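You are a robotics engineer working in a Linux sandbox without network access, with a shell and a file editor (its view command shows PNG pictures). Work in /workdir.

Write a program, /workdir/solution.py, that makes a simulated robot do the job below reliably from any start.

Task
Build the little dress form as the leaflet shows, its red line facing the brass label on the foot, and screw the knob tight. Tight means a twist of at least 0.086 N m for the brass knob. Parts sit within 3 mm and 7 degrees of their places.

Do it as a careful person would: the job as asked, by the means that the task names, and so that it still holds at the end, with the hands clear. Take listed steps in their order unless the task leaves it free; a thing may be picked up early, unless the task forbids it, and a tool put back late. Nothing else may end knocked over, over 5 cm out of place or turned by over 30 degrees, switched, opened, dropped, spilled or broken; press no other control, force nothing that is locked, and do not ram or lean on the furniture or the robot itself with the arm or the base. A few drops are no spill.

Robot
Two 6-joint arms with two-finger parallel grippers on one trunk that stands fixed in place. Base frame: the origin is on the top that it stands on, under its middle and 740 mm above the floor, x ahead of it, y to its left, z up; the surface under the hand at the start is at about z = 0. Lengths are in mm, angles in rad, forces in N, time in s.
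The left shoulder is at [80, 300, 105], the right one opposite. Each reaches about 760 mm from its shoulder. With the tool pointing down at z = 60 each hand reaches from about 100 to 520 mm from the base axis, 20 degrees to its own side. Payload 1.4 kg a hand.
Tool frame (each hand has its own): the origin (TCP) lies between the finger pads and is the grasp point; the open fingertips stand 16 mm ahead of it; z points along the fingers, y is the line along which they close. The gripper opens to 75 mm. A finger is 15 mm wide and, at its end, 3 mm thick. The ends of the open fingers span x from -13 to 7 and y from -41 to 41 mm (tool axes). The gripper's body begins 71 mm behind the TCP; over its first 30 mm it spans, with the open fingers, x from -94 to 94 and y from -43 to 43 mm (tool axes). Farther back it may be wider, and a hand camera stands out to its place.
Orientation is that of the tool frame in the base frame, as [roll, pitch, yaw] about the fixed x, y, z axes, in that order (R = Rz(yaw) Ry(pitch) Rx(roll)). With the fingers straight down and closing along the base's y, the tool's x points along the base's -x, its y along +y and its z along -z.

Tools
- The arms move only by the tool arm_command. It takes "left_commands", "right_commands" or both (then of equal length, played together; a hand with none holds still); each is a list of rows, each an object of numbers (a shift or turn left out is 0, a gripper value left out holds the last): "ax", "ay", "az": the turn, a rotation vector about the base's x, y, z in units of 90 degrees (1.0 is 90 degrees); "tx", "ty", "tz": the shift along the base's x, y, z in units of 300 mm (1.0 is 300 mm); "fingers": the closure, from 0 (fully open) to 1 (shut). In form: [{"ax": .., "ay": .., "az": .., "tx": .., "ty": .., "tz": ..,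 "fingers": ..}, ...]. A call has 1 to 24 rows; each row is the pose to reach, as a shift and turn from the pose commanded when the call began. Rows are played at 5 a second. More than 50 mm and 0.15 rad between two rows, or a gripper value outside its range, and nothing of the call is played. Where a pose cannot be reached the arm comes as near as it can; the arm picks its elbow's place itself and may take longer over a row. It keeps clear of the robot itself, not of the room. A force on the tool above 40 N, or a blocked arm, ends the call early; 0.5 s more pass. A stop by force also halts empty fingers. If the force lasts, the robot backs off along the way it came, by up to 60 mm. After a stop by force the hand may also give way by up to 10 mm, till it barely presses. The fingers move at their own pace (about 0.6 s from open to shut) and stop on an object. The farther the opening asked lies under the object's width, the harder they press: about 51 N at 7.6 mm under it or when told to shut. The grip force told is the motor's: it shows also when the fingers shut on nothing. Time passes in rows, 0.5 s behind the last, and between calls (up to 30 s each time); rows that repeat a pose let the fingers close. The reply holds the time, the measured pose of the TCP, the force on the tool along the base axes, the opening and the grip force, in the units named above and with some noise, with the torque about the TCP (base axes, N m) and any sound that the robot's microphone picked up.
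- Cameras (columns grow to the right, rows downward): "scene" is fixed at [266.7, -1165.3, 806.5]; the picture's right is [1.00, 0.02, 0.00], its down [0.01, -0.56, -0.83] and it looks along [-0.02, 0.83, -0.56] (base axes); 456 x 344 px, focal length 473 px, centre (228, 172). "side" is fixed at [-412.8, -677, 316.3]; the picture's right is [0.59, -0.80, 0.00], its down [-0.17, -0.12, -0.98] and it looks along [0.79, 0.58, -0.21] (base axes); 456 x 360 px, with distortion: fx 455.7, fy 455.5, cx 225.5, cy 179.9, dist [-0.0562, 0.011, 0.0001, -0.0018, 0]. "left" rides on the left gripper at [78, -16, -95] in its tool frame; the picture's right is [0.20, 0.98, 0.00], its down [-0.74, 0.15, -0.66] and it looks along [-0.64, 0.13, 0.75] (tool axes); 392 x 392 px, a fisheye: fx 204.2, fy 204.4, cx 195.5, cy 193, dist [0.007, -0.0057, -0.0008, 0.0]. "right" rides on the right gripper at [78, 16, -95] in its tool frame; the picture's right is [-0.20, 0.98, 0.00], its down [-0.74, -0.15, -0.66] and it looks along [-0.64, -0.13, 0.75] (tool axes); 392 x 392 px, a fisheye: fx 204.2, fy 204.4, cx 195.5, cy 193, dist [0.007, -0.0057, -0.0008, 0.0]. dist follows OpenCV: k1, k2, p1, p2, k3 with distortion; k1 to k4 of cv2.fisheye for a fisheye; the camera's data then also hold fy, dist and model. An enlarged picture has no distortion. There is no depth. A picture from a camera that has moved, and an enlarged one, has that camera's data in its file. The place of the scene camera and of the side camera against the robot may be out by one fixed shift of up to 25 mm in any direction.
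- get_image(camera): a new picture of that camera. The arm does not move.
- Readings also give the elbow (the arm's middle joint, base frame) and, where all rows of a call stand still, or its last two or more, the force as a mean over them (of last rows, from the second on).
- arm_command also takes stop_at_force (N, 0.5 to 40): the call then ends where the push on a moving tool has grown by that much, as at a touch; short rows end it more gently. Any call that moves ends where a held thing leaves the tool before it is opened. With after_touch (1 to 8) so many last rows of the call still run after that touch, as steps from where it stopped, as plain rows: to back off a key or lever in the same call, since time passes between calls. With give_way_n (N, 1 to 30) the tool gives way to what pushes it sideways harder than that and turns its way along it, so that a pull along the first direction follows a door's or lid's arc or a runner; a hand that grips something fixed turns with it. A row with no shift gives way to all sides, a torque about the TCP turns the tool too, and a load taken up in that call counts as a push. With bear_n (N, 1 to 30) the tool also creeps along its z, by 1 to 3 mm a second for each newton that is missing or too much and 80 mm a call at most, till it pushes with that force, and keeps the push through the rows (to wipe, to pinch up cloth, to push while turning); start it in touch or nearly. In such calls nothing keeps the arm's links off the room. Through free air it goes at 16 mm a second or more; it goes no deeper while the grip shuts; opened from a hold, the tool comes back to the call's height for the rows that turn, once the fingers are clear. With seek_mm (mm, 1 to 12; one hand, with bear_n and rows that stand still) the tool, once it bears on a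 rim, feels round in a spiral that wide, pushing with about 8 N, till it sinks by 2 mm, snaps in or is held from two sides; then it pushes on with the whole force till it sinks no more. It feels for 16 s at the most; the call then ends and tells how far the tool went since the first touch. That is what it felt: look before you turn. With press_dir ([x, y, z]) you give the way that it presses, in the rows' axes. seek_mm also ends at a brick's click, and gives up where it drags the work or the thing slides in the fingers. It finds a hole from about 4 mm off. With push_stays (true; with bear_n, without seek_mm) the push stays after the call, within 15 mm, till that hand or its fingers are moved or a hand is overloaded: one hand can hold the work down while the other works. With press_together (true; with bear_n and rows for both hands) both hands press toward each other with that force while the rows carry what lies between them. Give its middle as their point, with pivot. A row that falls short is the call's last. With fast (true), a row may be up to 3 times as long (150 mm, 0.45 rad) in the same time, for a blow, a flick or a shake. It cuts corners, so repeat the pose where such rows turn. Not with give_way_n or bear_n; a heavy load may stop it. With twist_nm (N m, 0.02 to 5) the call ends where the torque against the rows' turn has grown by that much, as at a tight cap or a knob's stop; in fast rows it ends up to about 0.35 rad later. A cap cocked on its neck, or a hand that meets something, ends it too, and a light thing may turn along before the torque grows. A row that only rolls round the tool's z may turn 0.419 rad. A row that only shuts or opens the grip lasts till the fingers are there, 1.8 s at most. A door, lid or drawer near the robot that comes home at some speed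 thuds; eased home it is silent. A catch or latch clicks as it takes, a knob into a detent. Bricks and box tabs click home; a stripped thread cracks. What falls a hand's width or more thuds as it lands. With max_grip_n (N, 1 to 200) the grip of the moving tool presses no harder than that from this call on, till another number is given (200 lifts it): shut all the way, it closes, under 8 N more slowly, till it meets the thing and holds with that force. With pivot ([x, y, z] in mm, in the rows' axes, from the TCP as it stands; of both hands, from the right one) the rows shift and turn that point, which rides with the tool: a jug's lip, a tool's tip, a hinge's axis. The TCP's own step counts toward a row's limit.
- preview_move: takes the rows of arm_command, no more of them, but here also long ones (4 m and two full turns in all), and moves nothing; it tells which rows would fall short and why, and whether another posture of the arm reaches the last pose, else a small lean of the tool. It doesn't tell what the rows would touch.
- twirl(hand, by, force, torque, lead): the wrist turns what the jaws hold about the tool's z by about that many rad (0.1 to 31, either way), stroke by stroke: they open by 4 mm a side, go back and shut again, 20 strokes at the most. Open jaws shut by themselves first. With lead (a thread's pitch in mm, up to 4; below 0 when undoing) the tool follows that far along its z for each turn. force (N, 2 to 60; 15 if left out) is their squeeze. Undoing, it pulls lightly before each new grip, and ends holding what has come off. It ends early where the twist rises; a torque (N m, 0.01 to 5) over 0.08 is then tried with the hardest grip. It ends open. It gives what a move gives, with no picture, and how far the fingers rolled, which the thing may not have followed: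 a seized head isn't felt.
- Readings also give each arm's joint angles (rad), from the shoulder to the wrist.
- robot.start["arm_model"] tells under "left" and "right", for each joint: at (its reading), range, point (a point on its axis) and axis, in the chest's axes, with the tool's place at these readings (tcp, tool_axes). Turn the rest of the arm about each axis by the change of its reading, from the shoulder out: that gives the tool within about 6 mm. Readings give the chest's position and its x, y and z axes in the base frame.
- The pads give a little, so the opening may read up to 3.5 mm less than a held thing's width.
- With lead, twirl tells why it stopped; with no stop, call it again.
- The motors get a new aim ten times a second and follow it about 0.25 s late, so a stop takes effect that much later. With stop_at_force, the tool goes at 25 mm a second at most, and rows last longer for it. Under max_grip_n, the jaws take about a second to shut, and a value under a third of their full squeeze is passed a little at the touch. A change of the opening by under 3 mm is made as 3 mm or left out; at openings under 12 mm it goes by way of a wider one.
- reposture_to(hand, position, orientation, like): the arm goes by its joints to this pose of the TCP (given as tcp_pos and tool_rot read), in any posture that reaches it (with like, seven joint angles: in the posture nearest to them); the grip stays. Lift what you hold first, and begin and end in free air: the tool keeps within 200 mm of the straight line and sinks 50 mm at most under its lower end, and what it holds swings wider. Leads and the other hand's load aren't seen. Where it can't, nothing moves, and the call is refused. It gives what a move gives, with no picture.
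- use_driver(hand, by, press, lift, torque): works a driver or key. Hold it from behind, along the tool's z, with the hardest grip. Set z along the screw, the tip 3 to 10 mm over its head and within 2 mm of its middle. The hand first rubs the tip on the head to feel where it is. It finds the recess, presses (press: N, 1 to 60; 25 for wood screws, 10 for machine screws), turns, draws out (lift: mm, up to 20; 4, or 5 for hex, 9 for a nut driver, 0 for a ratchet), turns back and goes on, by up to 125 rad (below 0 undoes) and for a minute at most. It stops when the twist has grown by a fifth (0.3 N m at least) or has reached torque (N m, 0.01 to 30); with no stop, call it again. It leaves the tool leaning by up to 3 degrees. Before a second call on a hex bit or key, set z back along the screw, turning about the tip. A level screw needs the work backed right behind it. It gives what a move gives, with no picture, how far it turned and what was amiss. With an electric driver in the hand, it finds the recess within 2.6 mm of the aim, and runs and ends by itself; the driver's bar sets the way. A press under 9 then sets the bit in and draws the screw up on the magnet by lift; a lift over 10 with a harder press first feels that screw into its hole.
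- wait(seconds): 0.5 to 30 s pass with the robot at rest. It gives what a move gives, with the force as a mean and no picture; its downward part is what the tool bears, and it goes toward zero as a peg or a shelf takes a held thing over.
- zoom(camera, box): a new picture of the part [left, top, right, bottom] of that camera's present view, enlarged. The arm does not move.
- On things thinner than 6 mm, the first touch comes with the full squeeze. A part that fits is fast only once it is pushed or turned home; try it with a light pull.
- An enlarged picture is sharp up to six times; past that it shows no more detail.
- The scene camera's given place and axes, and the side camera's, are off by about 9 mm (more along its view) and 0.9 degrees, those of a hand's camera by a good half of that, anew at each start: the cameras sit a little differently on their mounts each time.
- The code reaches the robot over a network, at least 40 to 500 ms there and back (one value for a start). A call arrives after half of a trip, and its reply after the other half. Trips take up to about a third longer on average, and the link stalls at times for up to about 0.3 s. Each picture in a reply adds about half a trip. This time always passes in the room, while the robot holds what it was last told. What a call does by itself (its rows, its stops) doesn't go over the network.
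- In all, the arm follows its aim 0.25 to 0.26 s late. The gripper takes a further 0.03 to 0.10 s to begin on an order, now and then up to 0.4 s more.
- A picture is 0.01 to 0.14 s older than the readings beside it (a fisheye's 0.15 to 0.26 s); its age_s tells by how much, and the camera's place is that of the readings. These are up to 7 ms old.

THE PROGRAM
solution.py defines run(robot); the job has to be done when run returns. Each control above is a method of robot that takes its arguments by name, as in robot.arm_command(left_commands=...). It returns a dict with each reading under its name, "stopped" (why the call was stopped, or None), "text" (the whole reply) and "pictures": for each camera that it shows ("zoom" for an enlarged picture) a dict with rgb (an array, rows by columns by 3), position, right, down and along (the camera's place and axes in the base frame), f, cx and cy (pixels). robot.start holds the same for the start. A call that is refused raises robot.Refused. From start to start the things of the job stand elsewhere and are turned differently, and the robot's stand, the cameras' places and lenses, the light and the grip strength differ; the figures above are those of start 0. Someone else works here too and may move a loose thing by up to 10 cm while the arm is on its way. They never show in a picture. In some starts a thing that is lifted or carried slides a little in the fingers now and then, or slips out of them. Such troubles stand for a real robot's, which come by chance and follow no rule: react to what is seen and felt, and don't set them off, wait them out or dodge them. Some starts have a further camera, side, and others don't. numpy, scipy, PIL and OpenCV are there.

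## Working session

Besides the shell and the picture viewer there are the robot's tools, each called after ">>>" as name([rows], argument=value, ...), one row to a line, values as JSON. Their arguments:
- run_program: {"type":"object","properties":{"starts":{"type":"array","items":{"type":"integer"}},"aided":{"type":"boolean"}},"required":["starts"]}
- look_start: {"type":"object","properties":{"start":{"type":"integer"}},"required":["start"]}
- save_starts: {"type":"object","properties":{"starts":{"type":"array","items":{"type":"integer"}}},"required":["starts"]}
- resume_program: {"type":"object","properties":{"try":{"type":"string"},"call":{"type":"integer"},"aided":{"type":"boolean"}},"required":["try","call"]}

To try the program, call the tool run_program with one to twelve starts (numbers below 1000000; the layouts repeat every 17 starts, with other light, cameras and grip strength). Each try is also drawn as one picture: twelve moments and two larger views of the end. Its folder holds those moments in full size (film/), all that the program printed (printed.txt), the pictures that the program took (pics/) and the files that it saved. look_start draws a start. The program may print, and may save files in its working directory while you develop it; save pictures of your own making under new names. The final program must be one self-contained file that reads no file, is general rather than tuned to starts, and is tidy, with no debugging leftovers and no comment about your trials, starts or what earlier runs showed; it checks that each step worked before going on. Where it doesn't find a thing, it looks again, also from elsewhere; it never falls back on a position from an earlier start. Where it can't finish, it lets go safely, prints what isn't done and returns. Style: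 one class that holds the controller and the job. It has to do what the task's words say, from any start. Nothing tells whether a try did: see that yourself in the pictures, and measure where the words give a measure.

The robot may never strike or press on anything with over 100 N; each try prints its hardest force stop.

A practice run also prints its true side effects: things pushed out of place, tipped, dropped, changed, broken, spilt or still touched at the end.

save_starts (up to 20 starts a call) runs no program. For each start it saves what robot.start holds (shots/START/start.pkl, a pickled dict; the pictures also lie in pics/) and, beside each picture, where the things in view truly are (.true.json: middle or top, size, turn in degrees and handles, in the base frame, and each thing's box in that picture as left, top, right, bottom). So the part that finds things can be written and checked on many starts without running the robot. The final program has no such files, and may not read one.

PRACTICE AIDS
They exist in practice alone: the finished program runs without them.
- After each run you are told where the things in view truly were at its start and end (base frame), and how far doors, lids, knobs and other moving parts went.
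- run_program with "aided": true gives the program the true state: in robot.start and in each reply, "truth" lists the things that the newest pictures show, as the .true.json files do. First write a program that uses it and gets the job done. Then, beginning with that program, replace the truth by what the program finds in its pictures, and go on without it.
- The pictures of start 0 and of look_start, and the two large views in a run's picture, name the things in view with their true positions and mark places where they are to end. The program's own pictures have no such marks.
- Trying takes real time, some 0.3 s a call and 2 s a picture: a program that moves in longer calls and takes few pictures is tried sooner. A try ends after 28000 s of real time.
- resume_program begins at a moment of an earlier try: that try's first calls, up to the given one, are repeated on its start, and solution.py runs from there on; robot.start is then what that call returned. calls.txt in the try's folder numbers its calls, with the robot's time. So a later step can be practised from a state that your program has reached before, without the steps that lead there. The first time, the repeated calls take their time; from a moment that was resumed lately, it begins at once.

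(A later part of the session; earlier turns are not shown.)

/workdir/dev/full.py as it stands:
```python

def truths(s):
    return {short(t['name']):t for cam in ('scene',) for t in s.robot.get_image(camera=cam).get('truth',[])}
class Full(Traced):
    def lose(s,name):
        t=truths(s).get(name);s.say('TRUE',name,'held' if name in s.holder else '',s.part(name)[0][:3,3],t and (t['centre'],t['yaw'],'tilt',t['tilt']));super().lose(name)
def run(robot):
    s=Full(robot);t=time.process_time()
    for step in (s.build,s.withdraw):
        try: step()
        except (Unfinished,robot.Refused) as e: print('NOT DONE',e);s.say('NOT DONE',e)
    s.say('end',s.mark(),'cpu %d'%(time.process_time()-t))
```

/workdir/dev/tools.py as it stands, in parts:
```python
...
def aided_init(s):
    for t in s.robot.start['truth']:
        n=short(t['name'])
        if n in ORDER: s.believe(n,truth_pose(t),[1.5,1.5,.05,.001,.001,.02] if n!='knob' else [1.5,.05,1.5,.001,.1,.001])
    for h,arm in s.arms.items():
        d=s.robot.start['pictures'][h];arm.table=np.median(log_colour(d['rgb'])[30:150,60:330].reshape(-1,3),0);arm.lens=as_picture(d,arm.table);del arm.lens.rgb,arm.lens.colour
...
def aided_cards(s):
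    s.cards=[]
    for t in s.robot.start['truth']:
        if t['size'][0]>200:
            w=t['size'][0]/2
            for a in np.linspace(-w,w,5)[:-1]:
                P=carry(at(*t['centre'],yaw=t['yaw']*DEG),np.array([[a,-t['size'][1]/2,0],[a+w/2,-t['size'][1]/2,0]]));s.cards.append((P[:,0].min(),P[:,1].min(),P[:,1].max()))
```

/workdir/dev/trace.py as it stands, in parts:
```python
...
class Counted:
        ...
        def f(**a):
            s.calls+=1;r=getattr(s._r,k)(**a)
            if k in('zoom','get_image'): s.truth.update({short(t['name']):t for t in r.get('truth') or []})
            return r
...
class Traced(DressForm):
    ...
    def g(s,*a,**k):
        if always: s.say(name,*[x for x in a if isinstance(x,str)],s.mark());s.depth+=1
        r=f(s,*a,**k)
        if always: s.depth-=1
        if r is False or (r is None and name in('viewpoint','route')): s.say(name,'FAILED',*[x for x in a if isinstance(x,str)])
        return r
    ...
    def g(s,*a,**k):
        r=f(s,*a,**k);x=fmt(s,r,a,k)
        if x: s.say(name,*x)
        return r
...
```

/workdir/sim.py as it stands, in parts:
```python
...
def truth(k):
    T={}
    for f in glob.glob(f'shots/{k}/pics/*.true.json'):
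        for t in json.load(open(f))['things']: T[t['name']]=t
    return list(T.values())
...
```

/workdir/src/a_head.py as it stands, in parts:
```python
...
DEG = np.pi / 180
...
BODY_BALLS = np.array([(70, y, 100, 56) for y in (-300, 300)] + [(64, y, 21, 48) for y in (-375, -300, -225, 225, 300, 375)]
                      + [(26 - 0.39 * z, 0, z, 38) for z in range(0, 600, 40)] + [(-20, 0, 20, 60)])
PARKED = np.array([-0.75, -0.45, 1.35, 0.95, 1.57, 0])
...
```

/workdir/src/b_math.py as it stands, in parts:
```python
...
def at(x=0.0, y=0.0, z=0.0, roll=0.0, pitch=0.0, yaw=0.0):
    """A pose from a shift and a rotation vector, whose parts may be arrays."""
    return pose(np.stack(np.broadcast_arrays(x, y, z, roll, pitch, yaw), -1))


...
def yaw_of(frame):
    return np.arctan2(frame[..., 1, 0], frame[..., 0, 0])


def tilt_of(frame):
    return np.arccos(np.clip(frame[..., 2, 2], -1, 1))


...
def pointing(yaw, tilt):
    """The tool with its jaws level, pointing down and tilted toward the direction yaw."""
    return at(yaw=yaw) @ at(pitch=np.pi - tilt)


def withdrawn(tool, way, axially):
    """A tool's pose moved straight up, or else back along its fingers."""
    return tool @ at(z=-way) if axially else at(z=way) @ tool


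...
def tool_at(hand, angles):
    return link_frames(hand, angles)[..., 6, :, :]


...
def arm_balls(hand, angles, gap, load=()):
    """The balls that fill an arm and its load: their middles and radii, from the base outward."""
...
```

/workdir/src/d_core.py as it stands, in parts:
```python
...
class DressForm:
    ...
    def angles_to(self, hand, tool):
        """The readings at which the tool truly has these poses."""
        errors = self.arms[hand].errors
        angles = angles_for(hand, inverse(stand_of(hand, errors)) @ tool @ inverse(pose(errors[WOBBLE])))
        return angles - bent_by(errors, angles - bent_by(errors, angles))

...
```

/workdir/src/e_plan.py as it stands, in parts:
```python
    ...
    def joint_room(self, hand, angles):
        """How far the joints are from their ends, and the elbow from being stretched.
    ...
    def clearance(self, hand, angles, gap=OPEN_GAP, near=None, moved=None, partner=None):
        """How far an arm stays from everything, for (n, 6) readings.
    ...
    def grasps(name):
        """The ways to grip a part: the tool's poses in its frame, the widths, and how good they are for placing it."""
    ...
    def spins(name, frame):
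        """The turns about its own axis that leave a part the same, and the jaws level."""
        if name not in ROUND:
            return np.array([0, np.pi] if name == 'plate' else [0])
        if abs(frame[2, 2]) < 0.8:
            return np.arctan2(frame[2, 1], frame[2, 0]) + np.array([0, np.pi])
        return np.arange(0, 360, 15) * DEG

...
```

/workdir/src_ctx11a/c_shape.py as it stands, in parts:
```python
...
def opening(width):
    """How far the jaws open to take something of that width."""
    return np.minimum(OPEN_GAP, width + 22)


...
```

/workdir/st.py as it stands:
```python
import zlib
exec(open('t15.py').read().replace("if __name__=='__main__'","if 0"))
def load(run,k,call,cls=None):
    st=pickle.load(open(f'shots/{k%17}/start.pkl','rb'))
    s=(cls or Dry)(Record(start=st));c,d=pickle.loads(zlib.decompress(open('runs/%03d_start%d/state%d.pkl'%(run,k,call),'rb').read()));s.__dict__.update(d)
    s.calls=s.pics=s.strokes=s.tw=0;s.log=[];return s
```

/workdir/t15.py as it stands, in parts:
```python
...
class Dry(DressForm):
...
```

```bash
cd /workdir; cat t32.py; cat dry; cat t33.py | head -40; cat dev/trace.py | head -120
```

```text
exec(open('st.py').read())
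np.set_printoptions(precision=2,suppress=True,linewidth=200)
for k,name in((1,'midriff'),(4,'sleeve'),(9,'ring'),(8,'sleeve')):
    st=pickle.load(open(f'shots/{k}/start.pkl','rb'));st['truth']=truth(k)
    s=Dry(Record(start=st));aided_init(s);aided_cards(s);s.wall=680
    print(k,name,s.poses[name][:3,3],yaw_of(s.poses[name])/DEG)
    for sh in([0,0,0],[25,0,-10],[-25,0,10]):
      for h in SIDES:
        s.arms[h].errors[6:9]=sh;g=s.grasps(name);f=s.poses[name];sp=s.spins(name,f)
        T=(f@at(yaw=sp)[:,None]@g.tools).reshape(-1,4,4);q=s.angles_to(h,withdrawn(T[:,None],np.array([0,20,40]),False));room=s.joint_room(h,q).min(1)
        ok=np.flatnonzero(room>.03)
        if not len(ok): continue
        cl=np.min([s.clearance(h,q[ok,i],60,near=['foot'],moved=name,partner=PARKED) for i in range(3)],0);i=np.argmax(np.minimum(cl/10,(room[ok]-.03)/.15))
        d=np.abs(s.true_angles(h,q[ok,0])-q[ok,0]).max(1);j=np.argmin(d)
        print('  ',sh,h,len(ok),'room %.2f cl %.1f'%(room[ok][i],cl[i]),q[ok[i],0],'diff %.2f'%d[i],'mindiff %.2f'%d[j])
#!/bin/bash
export OMP_NUM_THREADS=1; python t15.py 0 1 2 3 4 5 6 7 > a.txt 2>&1 & python t15.py 8 9 10 11 12 13 14 15 16 > b.txt 2>&1; wait; cat a.txt b.txt | sed -E 's/ [a-z]{4}:(0\.[6-9].|1\.00)//g; s/ [a-z]{4}>:0\.[5-9].//g; s/ insp//g'
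import glob
exec(open('st.py').read())
np.set_printoptions(precision=2,suppress=True,linewidth=200)
E={}
for d in sorted(glob.glob('runs/059_*')+glob.glob('runs/052_*')+glob.glob('runs/048_*')):
    last=max(int(f.split('state')[1][:-4]) for f in glob.glob(d+'/state*'))
    arms=pickle.loads(zlib.decompress(open(d+'/state%d.pkl'%last,'rb').read()))[1]['arms']
    E[int(d.split('start')[1])]=[a.errors for a in arms.values()]
for k,e in E.items(): print(k,k%17,np.round(e[0][6:9]).astype(int),np.round(e[1][6:9]).astype(int),end=' | ')
A=np.array(list(E.values())).reshape(-1,27);print();print(A.mean(0)[:12],A.std(0)[:12]);pickle.dump(E,open('errs.pkl','wb'))

import time
LOG=open('log.txt','w',buffering=1)
VIEWS=open('views.pkl','wb')
def log(*a): print(*a,file=LOG)
class Counted:
    def __init__(s,robot): s._r=robot;s.truth={};s.calls=0;s.start=robot.start;s.Refused=robot.Refused
    def __getattr__(s,k):
        def f(**a):
            s.calls+=1;r=getattr(s._r,k)(**a)
            if k in('zoom','get_image'): s.truth.update({short(t['name']):t for t in r.get('truth') or []})
            return r
        return f
SKIP=('send','take_reading','settle','robot','reading','last','fits','tried','shapes','finger','palm','line','views','older','used')
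class Traced(DressForm):
    def __init__(s,robot):
        super().__init__(Counted(robot))
        if 'STATE' in globals():
            import base64,zlib
            s.robot.calls,d=pickle.loads(zlib.decompress(base64.b64decode(STATE)));s.__dict__.update(d);s.upset|=set(s.rested)
    def mark(s):
        import zlib
        open('state%d.pkl'%s.robot.calls,'wb').write(zlib.compress(pickle.dumps((s.robot.calls,{k:v for k,v in s.__dict__.items() if k not in SKIP}))));return '#%d'%s.robot.calls
    depth=0;shots=0;keep=True;fits=[];last=None;line=[]
    def say(s,*a):
        s.flush();log('%6.0f'%s.reading['clock'],' '*s.depth+' '.join(str(x) for x in a))
    def flush(s,keep=0):
        if s.last is not None: s.last.fits,s.last.line=s.fits,s.line;s.older=s.older+[s.last]
        s.last=None;s.fits=[];s.line=[]
        while len(s.older)>keep:
            p=s.older[0];s.older=s.older[1:]
            if s.keep: cv2.imwrite('p%03d.jpg'%p.shot,drawn(p,p.fits)[...,::-1],[1,88])
            log('      ',' '*s.depth+'p%03d'%p.shot,' '.join(p.line))
    older=[]
    def picture(s,hand,points=None):
        s.flush(1);s.shots+=1;s.last=super().picture(hand,points);s.last.shot=s.shots;s.last.call=s.robot.calls;s.line=[hand[0]];return s.last
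    def match(s,*a):
        f=super().match(*a);s.tried.append(f);return f
    tried=[];record=True
    def measure(s,name,hand,picture,least=0.55,fine=False,shape=None):
        shape=shape if shape!=name else None;s.tried=[];s.used=None;s.jumped=False
        if s.record:
            frame,J=s.in_view(name,hand);ids={id(x):(n,i) for n,v in s.shapes.items() for i,x in enumerate(v) if n!='stud'};ids[id(s.finger)]='finger';ids[id(s.palm)]='palm'
            rec=(picture.call,name,shape,hand,name in s.holder,frame,J@s.cov@J.T,[(ids[id(x)],b.astype(np.float32),g) for x,b,g in s.blockers(hand,shape or name)],s.arms[hand].table,s.leeway(name))
        s.inside=True;r=super().measure(name,hand,picture,least,fine,shape);s.inside=False
        f=s.used or max([f for f in s.tried if f],key=lambda f:f.quality,default=None)
        if f and s.record and picture.lens is None: pickle.dump(rec+(f.quality,f.change),VIEWS);VIEWS.flush()
        if f:
            if picture is s.last: s.fits=[g for g in s.fits if getattr(g,'name',0)!=name]+[f]
            else: picture.fits=[g for g in picture.fits if getattr(g,'name',0)!=name]+[f]
            f.name=name;(s.line if picture is s.last else picture.line).append('%s%s %.2f'%({True:'~' if s.jumped else '',False:'!',None:'?'}[r],(shape or name)[:4],f.quality))
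        return r
    inside=False
    def doubt(s,name,spread):
        s.jumped=s.inside;super().doubt(name,spread)
    def absorb(s,fit,J):
        s.used=fit;super().absorb(fit,J)
    def take_reading(s,reply):
        super().take_reading(reply)
        if reply.get('stopped'): s.say('STOPPED',reply['stopped'])
        if 'out of reach' in reply['text']: s.say('OUT OF REACH')
        if 'leant' in reply['text']: s.say('LEANT')
        for l in reply['text'].split('\n'):
            if 'sound' in l.lower() or 'heard' in l.lower(): s.say('SOUND',l[:150])
    def rel(s,name):
        return (step_of(inverse(s.seat(name)[0])@s.part(name)[0]@at(yaw=0 if name not in ROUND+('plate',) else -np.round(yaw_of(inverse(s.seat(name)[0])@s.part(name)[0])/(15*DEG))*15*DEG))*[1,1,1,57.3,57.3,57.3])
    def watch(s,name,hands):
        r=super().watch(name,hands);t=s.robot.truth;e=''
        if name in KEYED[1:] and name in t and PEG[name] in t: e='yawerr %s %.0f'%(name,(s.rel(name)[5]-t[name]['yaw']+t[PEG[name]]['yaw']+90)%180-90)
        s.say('watch',r,s.rel(name),'F',s.reading[hands[0]+'_contact_force'],e);return r
    def seek_on_stack(s,name,hands):
        super().seek_on_stack(name,hands);s.say('seated',name in s.poses and s.seated(name),name in s.poses and s.rel(name))
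    def set_jaws(s,hand,gap,force=200):
        r=super().set_jaws(hand,gap,force)
        if force<100: s.say('gap',s.gap(hand),s.reading[hand+'_finger_force'])
        return r
    def press(s,hand,*a,**k):
        r=super().press(hand,*a,**k);n=[n for n in s.holder if s.holder[n]==hand];s.say('press',a[1:],k or '','%.1f'%r,n and 'foot' in s.poses and s.rel(n[0]),'F',s.reading[hand+'_contact_force']);return r
    def glide(s,hand,tool,pace=15.,**k):
        r=super().glide(hand,tool,pace,**k);n=[n for n in s.holder if s.holder[n]==hand]
        if pace==3 or not r: s.say('glide',r,n and 'foot' in s.poses and s.rel(n[0]),'F',s.reading[hand+'_contact_force'])
        return r
    def plan(s,name):
        m=s.mark();p=super().plan(name)
        s.say('plan',name,m,s.poses[name][:3,3],p and '%s tilt %d w %.0f score %.2f'%(p.hand,180-tilt_of(p.grip)/DEG,p.width,p.score),p and p.way,p and p.way=='table' and p.place[:2,3]);return p
def traced(name,always):
    f=getattr(DressForm,name)
    def g(s,*a,**k):
        if always: s.say(name,*[x for x in a if isinstance(x,str)],s.mark());s.depth+=1
        r=f(s,*a,**k)
        if always: s.depth-=1
        if r is False or (r is None and name in('viewpoint','route')): s.say(name,'FAILED',*[x for x in a if isinstance(x,str)])
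        return r
    setattr(Traced,name,g)
for n in 'pick set_down put_on lose survey screw hand_over put_aside examine'.split():
    if hasattr(DressForm,n): traced(n,True)
for n in 'move settle align lower still_held take_view route confirm'.split():
    if hasattr(DressForm,n): traced(n,False)
def logged(name,fmt):
    f=getattr(DressForm,name)
    def g(s,*a,**k):
        r=f(s,*a,**k);x=fmt(s,r,a,k)
        if x: s.say(name,*x)
        return r
    setattr(Traced,name,g)
logged('knob_gap',lambda s,r,a,k:['%.2f'%r,s.poses['knob'][:3,3],(s.tool(a[0])[0]@at(z=9)-s.poses['knob'])[:3,3]])
def true_offsets(s):
    t=s.robot.truth
    if not all(n in t for n in KEYED+['foot','knob']): return ''
    F=at(*t['foot']['centre'],yaw=t['foot']['yaw']*DEG);o=[]
    for n in KEYED:
        P=np.vstack([x.points for x in s.shapes[n]]);o.append((inverse(F)@at(*t[n]['centre'],yaw=t[n]['yaw']*DEG)@at(y=-(P[:,1].min()+P[:,1].max())/2))[:2,3])
    return 'knob %d true %s max %.1f yaws %s'%((t['knob']['yaw']-t['shoulder']['yaw'])%360,o[-1],np.hypot(*np.array(o).T).max(),[int((t[n]['yaw']-t['foot']['yaw']+(90 if n=='plate' else 180))%(180 if n=='plate' else 360)-(90 if n=='plate' else 180)) for n in KEYED])
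logged('inspect',lambda s,r,a,k:['twists',np.round(r[1]/DEG,1),r[0][-1],'max %.1f'%np.hypot(*r[0].T).max(),true_offsets(s)])
def _swing(s,hand,tools,pace=30,**k):
    r=DressForm.swing(s,hand,tools,pace,**k)
    if k.get('learn')==0.3: s.tq=s.tq+['%d'%(s.reading[hand+'_wrist_torque'][2]*100)+'!'*(not r)];s.ff=s.reading[hand+'_contact_force']
    elif s.tq: s.say('stroke',' '.join(s.tq),'F',s.ff);s.tq=[]
    return r
Traced.swing=_swing;Traced.tq=[]
```

```bash
cd /workdir; ./mk dev/tools.py dev/trace.py dev/full.py; python t32.py; cat st.py; cat t15.py; python - <<'E'
import pickle,numpy as np
E=pickle.load(open('errs.pkl','rb'))
for k,e in E.items(): print(k,np.round(e[0][6:9]).astype(int),np.round(e[1][6:9]).astype(int),end=' | ')
E
```

```text
1 midriff [ 152. -297.    0.] 77.99999999992622
   [0, 0, 0] left 44 room 0.36 cl -13.6 [ 1.31  0.69  1.57 -0.2   1.15 -0.21] diff 0.02 mindiff 0.01
   [0, 0, 0] right 96 room 0.09 cl 5.1 [-0.1   0.03  2.32  1.27  1.52  0.1 ] diff 0.01 mindiff 0.01
   [25, 0, -10] left 42 room 0.33 cl -33.9 [ 1.35  0.64  1.71 -0.41  1.17 -0.14] diff 0.05 mindiff 0.05
   [25, 0, -10] right 67 room 0.04 cl -7.9 [-0.12 -0.08  2.39  1.32  1.53  0.08] diff 0.11 mindiff 0.10
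   [-25, 0, 10] left 46 room 0.35 cl -13.3 [ 1.26  0.73  1.54 -0.2   1.11 -0.23] diff 0.05 mindiff 0.04
   [-25, 0, 10] right 106 room 0.18 cl 14.1 [-0.08  0.04  2.3   1.18  1.53  0.12] diff 0.13 mindiff 0.08
4 sleeve [151. 285.   0.] 149.99999999996865
   [0, 0, 0] left 796 room 0.19 cl 10.7 [-0.2  -0.1   2.43  1.16  1.46  0.31] diff 0.01 mindiff 0.01
   [0, 0, 0] right 182 room 0.26 cl -3.8 [ 1.27  0.81  1.25  0.3   0.92 -0.55] diff 0.02 mindiff 0.01
   [25, 0, -10] left 651 room 0.04 cl -4.0 [0.07 0.24 2.32 1.32 1.52 0.05] diff 0.09 mindiff 0.08
   [25, 0, -10] right 173 room 0.04 cl -19.7 [ 1.29  0.96  0.88  0.73  0.81 -0.83] diff 0.09 mindiff 0.05
   [-25, 0, 10] left 839 room 0.24 cl 13.1 [-0.05  0.05  2.34  1.12  1.5   0.19] diff 0.13 mindiff 0.08
   [-25, 0, 10] right 173 room 0.04 cl -3.7 [1.15 1.14 0.69 1.03 0.97 2.02] diff 0.15 mindiff 0.05
9 ring [ 149. -372.    0.] -0.9999999999426985
   [0, 0, 0] left 131 room 0.12 cl -18.5 [ 1.35  1.1   0.81  0.26  1.15 -0.27] diff 0.01 mindiff 0.01
   [0, 0, 0] right 839 room 0.26 cl 15.2 [-0.07  0.02  2.45  1.09  1.82 -0.53] diff 0.01 mindiff 0.01
   [25, 0, -10] left 122 room 0.06 cl -39.4 [ 1.32  1.1   0.89  0.11  0.86 -0.37] diff 0.08 mindiff 0.04
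   [25, 0, -10] right 776 room 0.15 cl 4.1 [-0.19  0.14  2.4   1.2   1.82 -0.36] diff 0.10 mindiff 0.07
   [-25, 0, 10] left 126 room 0.09 cl -18.5 [ 1.31  1.16  0.74  0.29  1.11 -0.3 ] diff 0.08 mindiff 0.04
   [-25, 0, 10] right 835 room 0.29 cl 15.3 [-0.2   0.14  2.33  1.06  1.75 -0.41] diff 0.13 mindiff 0.07
8 sleeve [143. 381.   0.] 101.9999999999305
   [0, 0, 0] left 780 room 0.24 cl 15.8 [-0.31 -0.21  2.46  1.11  1.73 -0.61] diff 0.01 mindiff 0.01
   [0, 0, 0] right 123 room 0.07 cl -19.5 [ 1.32  1.18  0.69  0.27  0.93 -0.36] diff 0.02 mindiff 0.01
   [25, 0, -10] left 696 room 0.17 cl 5.4 [-0.48 -0.27  2.47  1.18  1.71 -0.51] diff 0.11 mindiff 0.08
   [25, 0, -10] right 115 room 0.06 cl -34.0 [ 1.35  1.08  0.88  0.1   0.94 -0.31] diff 0.07 mindiff 0.04
   [-25, 0, 10] left 806 room 0.29 cl 17.1 [-0.25 -0.03  2.39  1.06  1.74 -0.54] diff 0.13 mindiff 0.08
   [-25, 0, 10] right 118 room 0.06 cl -23.5 [ 1.33  1.17  0.68  0.32  1.19 -0.24] diff 0.07 mindiff 0.04
import zlib
exec(open('t15.py').read().replace("if __name__=='__main__'","if 0"))
def load(run,k,call,cls=None):
    st=pickle.load(open(f'shots/{k%17}/start.pkl','rb'))
    s=(cls or Dry)(Record(start=st));c,d=pickle.loads(zlib.decompress(open('runs/%03d_start%d/state%d.pkl'%(run,k,call),'rb').read()));s.__dict__.update(d)
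    s.calls=s.pics=s.strokes=s.tw=0;s.log=[];return s
import sys,os
exec(open('sim.py').read())
class Dry(DressForm):
    def send(s,hand,aims,fingers=None,**o):
        arm=s.arms[hand];arm.aim=aims[-1];arm.angles=aims[-1]-np.where(arm.heading>0,arm.lag[1],arm.lag[0]);s.calls+=1
        if len(s.built)==13:
            s.strokes+=1;s.reading[hand+'_wrist_torque']=[0,0,0.3*(s.strokes>60)]
        return True
    def regain(s,hand): a=s.arms[hand];a.aim=a.goal=a.angles
    def press(s,hand,direction,rows,force):
        a=s.arms[hand];d=min(rows*3,6 if rows==2 and force==2 else 99)
        n=[n for n in s.holder if s.holder[n]==hand]
        if n and direction is not DOWN: d=min(d,(inverse(s.seat(n[0])[0])@s.part(n[0])[0])[2,3]+.1)
        if rows==2 and force==2: d=5
        if direction is DOWN: d=7.9
        q=s.angles_to(hand,at(*d*direction)@s.tool(hand)[0]);a.angles=a.goal=a.aim=q;return d
    def picture(s,hand,points=None): s.pics+=1
    def measure(s,*a,**k): return True
    def review(s,*a): return True
    def close_on(s,hand,name,width): s.reading[hand+'_finger_gap']=width-2;s.reading[hand+'_finger_force']=30;s.hold(name,hand);return True
    def close_on_felt(s,hand): return s.close_on(hand,50)
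    def set_jaws(s,hand,gap,force=200): s.reading[hand+'_finger_gap']=max(gap,20 if force<100 else 0);return True
    def plan(s,name):
        p=super().plan(name);s.log.append('%s%s:%.2f'%(name[:3],'' if p is None else p.hand[0]+{'stack':'','table':'>','hand':'H'}[p.way],p.score if p else 0));return p
    def move(s,hand,goal,pace=40.):
        r=super().move(hand,goal,pace)
        if not r and s.joint_room(hand,goal)>.01: s.log.append('noroute-'+sys._getframe(1).f_code.co_name)
        return r
    def longest_stroke(s): h,t=super().longest_stroke();s.log.append('%s%d'%(h[0],len(t)));return h,t
    def watch_from_aside(s,*a,**k):
        r=super().watch_from_aside(*a,**k)
        if len(r)<2: s.log.append('NOWATCH')
        elif 0:
            u,v=[s.tool(h,True)[0][:3,3]-a[1] for h in r];s.log.append('(%d %d %d)'%(np.linalg.norm(v),np.arcsin(unit(v)[2])/DEG,np.arccos(unit(u[:2])@unit(v[:2]))/DEG))
        return r
    def inspect(s): super().inspect();s.tw+=1;s.log.append('insp');return np.ones((7,2))*.5,np.full(7,0.2 if s.tw<3 else 0)
for k in map(int,sys.argv[1:]) if __name__=='__main__' else ():
    st=pickle.load(open(f'shots/{k}/start.pkl','rb'));st['truth']=truth(k)
    s=Dry(Record(start=st));aided_init(s);aided_cards(s);s.wall=680;[a.errors.__setitem__(slice(6,9),eval(os.environ.get('SH','[0,0,0]'))) for a in s.arms.values()];s.calls=s.pics=s.strokes=s.tw=0;s.log=[];t=time.time()
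    for f in (s.build,s.withdraw):
        try: f()
        except Unfinished as e: s.log.append('NOT DONE '+str(e))
    print(k,s.calls,s.pics,'%ds'%(time.time()-t),' '.join(s.log),flush=True)
41 [-2 -1 -1] [-1  0 -1] | 42 [10 -3 -5] [-4  5 -1] | 43 [-2 -9  0] [ 34 -13  -6] | 44 [ 4  1 -3] [-3  1  0] | 45 [ 2  1 -1] [-11   0  -1] | 46 [-2  3 -2] [-16   0  -1] | 47 [-11 -12  -2] [ 6 -8  0] | 48 [-3  1 -1] [-6  5  1] | 49 [-21 -11   0] [ 21 -12  -3] | 50 [23  2 -7] [-20   4   2] | 51 [16 -1 -4] [-8 -6  2] | 52 [ 9 -1 -3] [15 -1 -3] | 53 [ 7  7 -1] [-3  1 -3] | 54 [-32  -2   3] [ 1 -3 -3] | 55 [-5  3  1] [ 4 -1 -1] | 56 [1 6 1] [10  6 -5] | 57 [-10  -4  -1] [ 1 -6 -1] | 58 [-1 -4 -1] [ 1 -2 -1] | 59 [19 -4 -4] [ 9  3 -1] | 60 [-3  0  1] [20 -5 -5] | 61 [  3 -10  -2] [ 3 -8  0] | 62 [ 7  1 -1] [-2  0  0] | 63 [-5 -1 -1] [-14  -3   0] | 64 [-12  -4  -1] [ 2  0 -1] | 65 [-1 -1 -1] [-4  4  0] | 66 [-20  -4   1] [19 -5 -4] | 67 [21 -3 -6] [-19  -1   2] | 68 [20 -4 -5] [-9 -9  1] | 69 [16 -2 -3] [26 -2 -3] | 70 [-6 -1 -1] [-1 -9 -3] | 71 [-36  -2   0] [-10  -2  -3] | 
```

```bash
cd /workdir; cat > t35.py <<'E'
exec(open('st.py').read())
np.set_printoptions(precision=2,suppress=True,linewidth=200)
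for k,name in((1,'midriff'),(4,'sleeve'),(9,'ring'),(8,'sleeve')):
    st=pickle.load(open(f'shots/{k}/start.pkl','rb'));st['truth']=truth(k)
    s=Dry(Record(start=st));aided_init(s);aided_cards(s);s.wall=680
    print(k,name,s.poses[name][:3,3],yaw_of(s.poses[name])/DEG)
    h='left' if s.poses[name][1,3]>0 else 'right'
    for sh in([0,0,0],[15,0,-4],[25,0,-7],[35,0,-8]):
      for ax,lifts in((False,[0,20,40]),(True,[0,20,40]),(False,[0])):
        s.arms[h].errors[6:9]=sh;g=s.grasps(name);f=s.poses[name];sp=s.spins(name,f)
        T=(f@at(yaw=sp)[:,None]@g.tools).reshape(-1,4,4);W=np.tile(g.widths,len(sp));q=s.angles_to(h,withdrawn(T[:,None],np.array(lifts),ax));room=s.joint_room(h,q).min(1)
        ok=np.flatnonzero(room>.03)
        if not len(ok): continue
        cl=np.array([min(s.clearance(h,q[j],opening(W[j]),near=['foot'],moved=name,partner=PARKED)) for j in ok]);i=np.argmax(np.minimum(cl/10,(room[ok]-.03)/.15))
        print('  ',sh,ax,len(lifts),len(ok),'room %.2f cl %.1f'%(room[ok][i],cl[i]),q[ok[i],0],'w',W[ok[i]],'tilt %.0f'%(180-tilt_of(T[ok[i]])/DEG))
E
python t35.py
```

```text
1 midriff [ 152. -297.    0.] 77.99999999992622
   [0, 0, 0] False 3 96 room 0.09 cl 5.1 [-0.1   0.03  2.32  1.27  1.52  0.1 ] w 21.9 tilt 27
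   [0, 0, 0] True 3 91 room 0.13 cl 7.0 [ 0.83 -0.04  2.46  1.24  1.84 -0.47] w 11.9 tilt 33
   [0, 0, 0] False 1 113 room 0.20 cl 9.9 [-0.11  0.26  2.23  1.34  1.51  0.08] w 21.9 tilt 39
   [15, 0, -4] False 3 88 room 0.05 cl -0.7 [-0.12  0.09  2.33  1.31  1.52  0.08] w 21.9 tilt 33
   [15, 0, -4] True 3 85 room 0.04 cl 1.0 [-0.12  0.2   2.29  1.34  1.52  0.07] w 21.9 tilt 39
   [15, 0, -4] False 1 109 room 0.16 cl 3.5 [-0.13  0.31  2.25  1.38  1.51  0.06] w 21.9 tilt 45
   [25, 0, -7] False 3 72 room 0.03 cl -6.4 [-0.12  0.04  2.36  1.32  1.53  0.07] w 21.9 tilt 33
   [25, 0, -7] True 3 71 room 0.03 cl -4.9 [-0.13  0.16  2.33  1.35  1.52  0.06] w 21.9 tilt 39
   [25, 0, -7] False 1 107 room 0.16 cl -2.6 [-0.13  0.27  2.29  1.38  1.52  0.06] w 21.9 tilt 45
   [35, 0, -8] False 3 61 room 0.04 cl -12.9 [-0.12 -0.12  2.43  1.31  1.53  0.08] w 21.9 tilt 27
   [35, 0, -8] True 3 65 room 0.04 cl -10.3 [-0.13  0.12  2.36  1.35  1.53  0.06] w 21.9 tilt 39
   [35, 0, -8] False 1 105 room 0.16 cl -8.4 [-0.14  0.23  2.33  1.37  1.52  0.05] w 21.9 tilt 45
4 sleeve [151. 285.   0.] 149.99999999996865
   [0, 0, 0] False 3 796 room 0.19 cl 11.4 [-0.2  -0.1   2.43  1.16  1.46  0.31] w 32.0 tilt 21
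   [0, 0, 0] True 3 736 room 0.24 cl 13.4 [-0.15 -0.28  2.5   1.13  1.5   0.37] w 32.0 tilt 12
   [0, 0, 0] False 1 936 room 0.37 cl 18.5 [-0.2  -0.1   2.43  1.16  1.46  0.31] w 32.0 tilt 21
   [15, 0, -4] False 3 730 room 0.10 cl 5.6 [-0.09  0.1   2.37  1.25  1.48  0.14] w 32.0 tilt 33
   [15, 0, -4] True 3 688 room 0.13 cl 6.7 [-0.09  0.1   2.37  1.25  1.48  0.14] w 32.0 tilt 33
   [15, 0, -4] False 1 927 room 0.27 cl 8.9 [-0.1   0.16  2.35  1.27  1.48  0.13] w 32.0 tilt 36
   [25, 0, -7] False 3 682 room 0.04 cl -3.0 [0.07 0.31 2.3  1.33 1.52 0.05] w 32.0 tilt 45
   [25, 0, -7] True 3 647 room 0.12 cl 1.3 [-0.1   0.06  2.4   1.26  1.48  0.14] w 32.0 tilt 33
   [25, 0, -7] False 1 927 room 0.28 cl 1.3 [-0.1   0.06  2.4   1.26  1.48  0.14] w 32.0 tilt 33
   [35, 0, -8] False 3 657 room 0.03 cl -7.6 [0.07 0.33 2.33 1.33 1.52 0.05] w 32.0 tilt 48
   [35, 0, -8] True 3 624 room 0.08 cl -6.8 [0.07 0.22 2.36 1.3  1.52 0.05] w 32.0 tilt 42
   [35, 0, -8] False 1 930 room 0.19 cl -4.2 [0.07 0.39 2.31 1.35 1.52 0.04] w 32.0 tilt 51
9 ring [ 149. -372.    0.] -0.9999999999426985
   [0, 0, 0] False 3 839 room 0.23 cl 13.7 [-0.04  0.13  2.41  1.12  1.86 -0.47] w 54.0 tilt 33
   [0, 0, 0] True 3 755 room 0.29 cl 15.4 [-0.12 -0.1   2.49  1.06  1.78 -0.59] w 54.0 tilt 21
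   [0, 0, 0] False 1 912 room 0.47 cl 15.4 [-0.12 -0.1   2.49  1.06  1.78 -0.59] w 54.0 tilt 21
   [15, 0, -4] False 3 816 room 0.18 cl 7.5 [-0.18  0.19  2.37  1.18  1.82 -0.35] w 54.0 tilt 36
   [15, 0, -4] True 3 748 room 0.24 cl 8.3 [-0.06  0.01  2.48  1.12  1.84 -0.5 ] w 54.0 tilt 30
   [15, 0, -4] False 1 912 room 0.42 cl 8.3 [-0.06  0.01  2.48  1.12  1.84 -0.5 ] w 54.0 tilt 30
   [25, 0, -7] False 3 786 room 0.16 cl 3.3 [-0.18  0.21  2.39  1.2   1.83 -0.33] w 54.0 tilt 39
   [25, 0, -7] True 3 729 room 0.24 cl 4.7 [-0.27 -0.15  2.5   1.12  1.75 -0.49] w 54.0 tilt 21
   [25, 0, -7] False 1 900 room 0.41 cl 4.7 [-0.27 -0.15  2.5   1.12  1.75 -0.49] w 54.0 tilt 21
   [35, 0, -8] False 3 778 room 0.13 cl -3.2 [-0.36  0.22  2.36  1.22  1.79 -0.26] w 54.0 tilt 39
   [35, 0, -8] True 3 727 room 0.14 cl 0.9 [-0.35  0.28  2.34  1.24  1.8  -0.25] w 54.0 tilt 42
   [35, 0, -8] False 1 899 room 0.30 cl 0.9 [-0.35  0.28  2.34  1.24  1.8  -0.25] w 54.0 tilt 42
8 sleeve [143. 381.   0.] 101.9999999999305
   [0, 0, 0] False 3 780 room 0.25 cl 15.8 [-0.34 -0.26  2.48  1.1   1.7  -0.64] w 32.0 tilt 12
   [0, 0, 0] True 3 730 room 0.26 cl 17.3 [-0.34 -0.26  2.48  1.1   1.7  -0.64] w 32.0 tilt 12
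   [0, 0, 0] False 1 882 room 0.43 cl 18.7 [-0.31 -0.21  2.46  1.11  1.73 -0.61] w 32.0 tilt 15
   [15, 0, -4] False 3 754 room 0.23 cl 7.6 [-0.5  -0.33  2.49  1.12  1.66 -0.55] w 32.0 tilt 9
   [15, 0, -4] True 3 699 room 0.16 cl 8.6 [-0.36  0.07  2.36  1.21  1.78 -0.36] w 32.0 tilt 30
   [15, 0, -4] False 1 881 room 0.31 cl 10.3 [-0.35  0.12  2.34  1.23  1.79 -0.34] w 32.0 tilt 33
   [25, 0, -7] False 3 720 room 0.21 cl 4.1 [-0.53 -0.38  2.51  1.15  1.67 -0.58] w 32.0 tilt 9
   [25, 0, -7] True 3 671 room 0.22 cl 4.1 [-0.53 -0.38  2.51  1.15  1.67 -0.58] w 32.0 tilt 9
   [25, 0, -7] False 1 875 room 0.39 cl 4.1 [-0.53 -0.38  2.51  1.15  1.67 -0.58] w 32.0 tilt 9
   [35, 0, -8] False 3 699 room 0.11 cl -2.2 [-0.55  0.04  2.37  1.24  1.75 -0.3 ] w 32.0 tilt 30
   [35, 0, -8] True 3 662 room 0.13 cl -2.2 [-0.55  0.04  2.37  1.24  1.75 -0.3 ] w 32.0 tilt 30
   [35, 0, -8] False 1 875 room 0.30 cl -2.2 [-0.55  0.04  2.37  1.24  1.75 -0.3 ] w 32.0 tilt 30
```

```bash
cd /workdir; cat > t36.py <<'E'
exec(open('st.py').read())
np.set_printoptions(precision=2,suppress=True,linewidth=200)
for k,name in((1,'midriff'),(4,'sleeve')):
    st=pickle.load(open(f'shots/{k}/start.pkl','rb'));st['truth']=truth(k)
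    s=Dry(Record(start=st));aided_init(s);aided_cards(s);s.wall=680
    h='left' if s.poses[name][1,3]>0 else 'right'
    for sh in([25,0,-7],):
        s.arms[h].errors[6:9]=sh;g=s.grasps(name);f=s.poses[name];sp=s.spins(name,f)
        T=(f@at(yaw=sp)[:,None]@g.tools).reshape(-1,4,4);W=np.tile(g.widths,len(sp));q=s.angles_to(h,T);room=s.joint_room(h,q)
        ok=np.flatnonzero(room>.03);rows=[]
        for j in ok:
            m,r=arm_balls(h,q[j],opening(W[j]))
            D=np.linalg.norm(m[11:,None]-BODY_BALLS[None,:,:3],axis=-1)-r[11:,None]-BODY_BALLS[:,3]
            a,b=np.unravel_index(D.argmin(),D.shape)
            E=np.linalg.norm(m[16:,None]-m[None,2:6],axis=-1)-r[16:,None]-r[2:6]
            rows.append((min(D.min(),E.min()),D.min(),a+11,b,E.min(),W[j],T[j][:3,2],tool_at(h,q[j])[:3,3],room[j]))
        for r in sorted(rows,key=lambda r:-r[0])[:10]: print(name,'%.1f body %.1f %d %d self %.1f w %.0f'%r[:6],r[6],r[7],'%.2f'%r[8])
E
python t36.py
```

```text
midriff -2.6 body 9.7 45 3 self -2.6 w 22 [-0.69  0.15 -0.71] [ 133.32 -298.37   51.33] 0.16
midriff -4.9 body 9.8 45 3 self -4.9 w 22 [-0.62  0.13 -0.78] [ 132.75 -298.24   51.84] 0.19
midriff -6.4 body 10.0 45 3 self -6.4 w 22 [-0.53  0.11 -0.84] [ 132.15 -298.09   52.3 ] 0.21
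midriff -7.3 body 10.2 45 3 self -7.3 w 22 [-0.44  0.09 -0.89] [ 131.52 -297.94   52.72] 0.23
midriff -8.6 body 10.4 51 0 self -8.6 w 22 [-0.35  0.07 -0.93] [ 130.86 -297.77   53.09] 0.25
midriff -12.1 body -9.7 38 0 self -12.1 w 12 [-0.13 -0.62 -0.78] [ 128.2  -291.05   51.55] 0.23
midriff -12.5 body 6.6 51 0 self -12.5 w 22 [-0.25  0.05 -0.97] [ 130.16 -297.59   53.41] 0.27
midriff -13.0 body -13.0 38 0 self -8.3 w 12 [-0.11 -0.53 -0.84] [ 128.16 -291.68   52.05] 0.24
midriff -13.4 body -12.7 54 0 self -13.4 w 22 [ 0.15 -0.03 -0.99] [ 126.95 -296.71   54.11] 0.28
midriff -15.0 body -6.4 38 0 self -15.0 w 12 [-0.15 -0.69 -0.71] [ 128.25 -290.48   51.01] 0.22
sleeve 9.4 body 9.4 45 5 self 12.0 w 32 [-0.92  0.25 -0.31] [134.16 282.66  35.27] 0.05
sleeve 9.4 body 9.5 45 5 self 9.4 w 32 [-0.9   0.24 -0.36] [133.98 282.72  36.34] 0.07
sleeve 9.3 body 9.3 45 5 self 12.5 w 32 [-0.93  0.25 -0.26] [134.32 282.61  33.83] 0.03
sleeve 8.4 body 8.4 32 6 self 12.2 w 32 [-0.93  0.   -0.36] [134.27 284.97  36.32] 0.07
sleeve 8.4 body 8.4 32 6 self 14.5 w 32 [-0.95  0.   -0.31] [134.46 284.97  35.25] 0.05
sleeve 8.3 body 8.3 32 6 self 14.9 w 32 [-0.97  0.   -0.26] [134.62 284.97  33.81] 0.04
sleeve 8.3 body 8.3 32 6 self 9.9 w 32 [-0.91  0.   -0.41] [134.07 284.97  36.69] 0.09
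sleeve 7.8 body 8.2 32 6 self 7.8 w 32 [-0.89  0.   -0.45] [133.85 284.98  37.04] 0.11
sleeve 6.9 body 9.4 45 5 self 6.9 w 32 [-0.88  0.24 -0.41] [133.78 282.77  36.7 ] 0.08
sleeve 6.3 body 6.3 46 5 self 8.2 w 32 [-0.82  0.48 -0.31] [133.26 280.52  35.26] 0.06
```

```bash
cd /workdir; cat > t35.py <<'E'
exec(open('st.py').read())
np.set_printoptions(precision=2,suppress=True,linewidth=200)
for k,name in((1,'midriff'),(4,'sleeve'),(9,'ring'),(8,'sleeve')):
    st=pickle.load(open(f'shots/{k}/start.pkl','rb'));st['truth']=truth(k)
    s=Dry(Record(start=st));aided_init(s);aided_cards(s);s.wall=680
    print(k,name,s.poses[name][:3,3],yaw_of(s.poses[name])/DEG)
    h='left' if s.poses[name][1,3]>0 else 'right'
    for sh in([0,0,0],[25,0,-7],[35,0,-8]):
      line=[]
      for bend in(None,0,-.003,-.006,.003,.006):
        s.arms[h].errors[6:9]=sh;g=s.grasps(name);f=s.poses[name];sp=s.spins(name,f)
        if name=='midriff':
            yaw,tilt=np.reshape(np.meshgrid([90,270],np.arange(-75,88,6)),(2,-1))
            g.tools=np.vstack([g.tools,at(z=16)@pointing(yaw*DEG,tilt*DEG)@at(z=-9)]);g.widths=np.r_[g.widths,0*yaw+64]
        T=(f@at(yaw=sp)[:,None]@g.tools).reshape(-1,4,4);W=np.tile(g.widths,len(sp));L=np.array([0,20,40.])
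        q=s.angles_to(h,at(z=L)@T[:,None] if bend is None else T[:,None]@at(z=-L,pitch=bend*L));room=s.joint_room(h,q).min(1)
        ok=np.flatnonzero(room>.03)
        cl=np.array([min(s.clearance(h,q[j],opening(W[j]),near=['foot'],moved=name,partner=PARKED)) for j in ok]);i=np.argmax(np.minimum(cl/10,(room[ok]-.03)/.15))
        line.append('%s: %.2f %.1f w%.0f t%.0f'%(bend,room[ok][i],cl[i],W[ok[i]],180-tilt_of(T[ok[i]])/DEG))
      print(' ',sh[0],' | '.join(line))
E
python t35.py
```

```text
1 midriff [ 152. -297.    0.] 77.99999999992622
  0 None: 0.15 7.4 w64 t33 | 0: 0.17 7.5 w64 t33 | -0.003: 0.18 10.0 w64 t39 | -0.006: 0.24 10.0 w64 t39 | 0.003: 0.11 7.5 w64 t33 | 0.006: 0.07 6.5 w12 t33
  25 None: 0.08 -2.5 w64 t45 | 0: 0.09 -1.1 w64 t45 | -0.003: 0.14 -1.1 w64 t45 | -0.006: 0.19 -1.1 w64 t45 | 0.003: 0.05 -1.1 w64 t45 | 0.006: 0.04 -2.3 w64 t39
  35 None: 0.08 -8.3 w64 t45 | 0: 0.10 -3.3 w64 t45 | -0.003: 0.15 -3.3 w64 t45 | -0.006: 0.19 -3.3 w64 t45 | 0.003: 0.06 -3.3 w64 t45 | 0.006: 0.05 -9.2 w64 t39
4 sleeve [151. 285.   0.] 149.99999999996865
  0 None: 0.19 11.4 w32 t21 | 0: 0.24 13.4 w32 t12 | -0.003: 0.26 15.7 w32 t15 | -0.006: 0.28 17.1 w32 t18 | 0.003: 0.20 13.4 w32 t12 | 0.006: 0.18 10.6 w32 t9
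  25 None: 0.04 -3.0 w32 t45 | 0: 0.12 1.3 w32 t33 | -0.003: 0.15 1.3 w32 t33 | -0.006: 0.19 1.3 w32 t33 | 0.003: 0.08 1.3 w32 t33 | 0.006: 0.04 1.3 w32 t33
  35 None: 0.03 -7.6 w32 t48 | 0: 0.08 -6.8 w32 t42 | -0.003: 0.11 -6.6 w32 t45 | -0.006: 0.15 -6.1 w32 t45 | 0.003: 0.04 -6.8 w32 t42 | 0.006: 0.08 -7.4 w32 t24
9 ring [ 149. -372.    0.] -0.9999999999426985
  0 None: 0.23 13.7 w54 t33 | 0: 0.29 15.4 w54 t21 | -0.003: 0.32 15.3 w54 t24 | -0.006: 0.34 15.2 w54 t27 | 0.003: 0.26 15.4 w54 t21 | 0.006: 0.23 12.9 w54 t18
  25 None: 0.16 3.3 w54 t39 | 0: 0.24 4.7 w54 t21 | -0.003: 0.27 4.7 w54 t21 | -0.006: 0.25 4.3 w54 t39 | 0.003: 0.21 4.7 w54 t21 | 0.006: 0.17 4.7 w54 t21
  35 None: 0.13 -3.2 w54 t39 | 0: 0.14 0.9 w54 t42 | -0.003: 0.18 0.9 w54 t42 | -0.006: 0.23 0.9 w54 t42 | 0.003: 0.09 0.9 w54 t42 | 0.006: 0.04 0.9 w54 t42
8 sleeve [143. 381.   0.] 101.9999999999305
  0 None: 0.25 15.8 w32 t12 | 0: 0.26 17.3 w32 t12 | -0.003: 0.29 18.7 w32 t15 | -0.006: 0.31 18.5 w32 t18 | 0.003: 0.24 14.9 w32 t9 | 0.006: 0.22 12.6 w32 t6
  25 None: 0.21 4.1 w32 t9 | 0: 0.22 4.1 w32 t9 | -0.003: 0.24 4.1 w32 t9 | -0.006: 0.26 3.9 w32 t12 | 0.003: 0.19 4.1 w32 t9 | 0.006: 0.16 4.1 w32 t9
  35 None: 0.11 -2.2 w32 t30 | 0: 0.13 -2.2 w32 t30 | -0.003: 0.18 -2.2 w32 t30 | -0.006: 0.22 -2.2 w32 t30 | 0.003: 0.09 -2.2 w32 t30 | 0.006: 0.05 -2.2 w32 t30
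```

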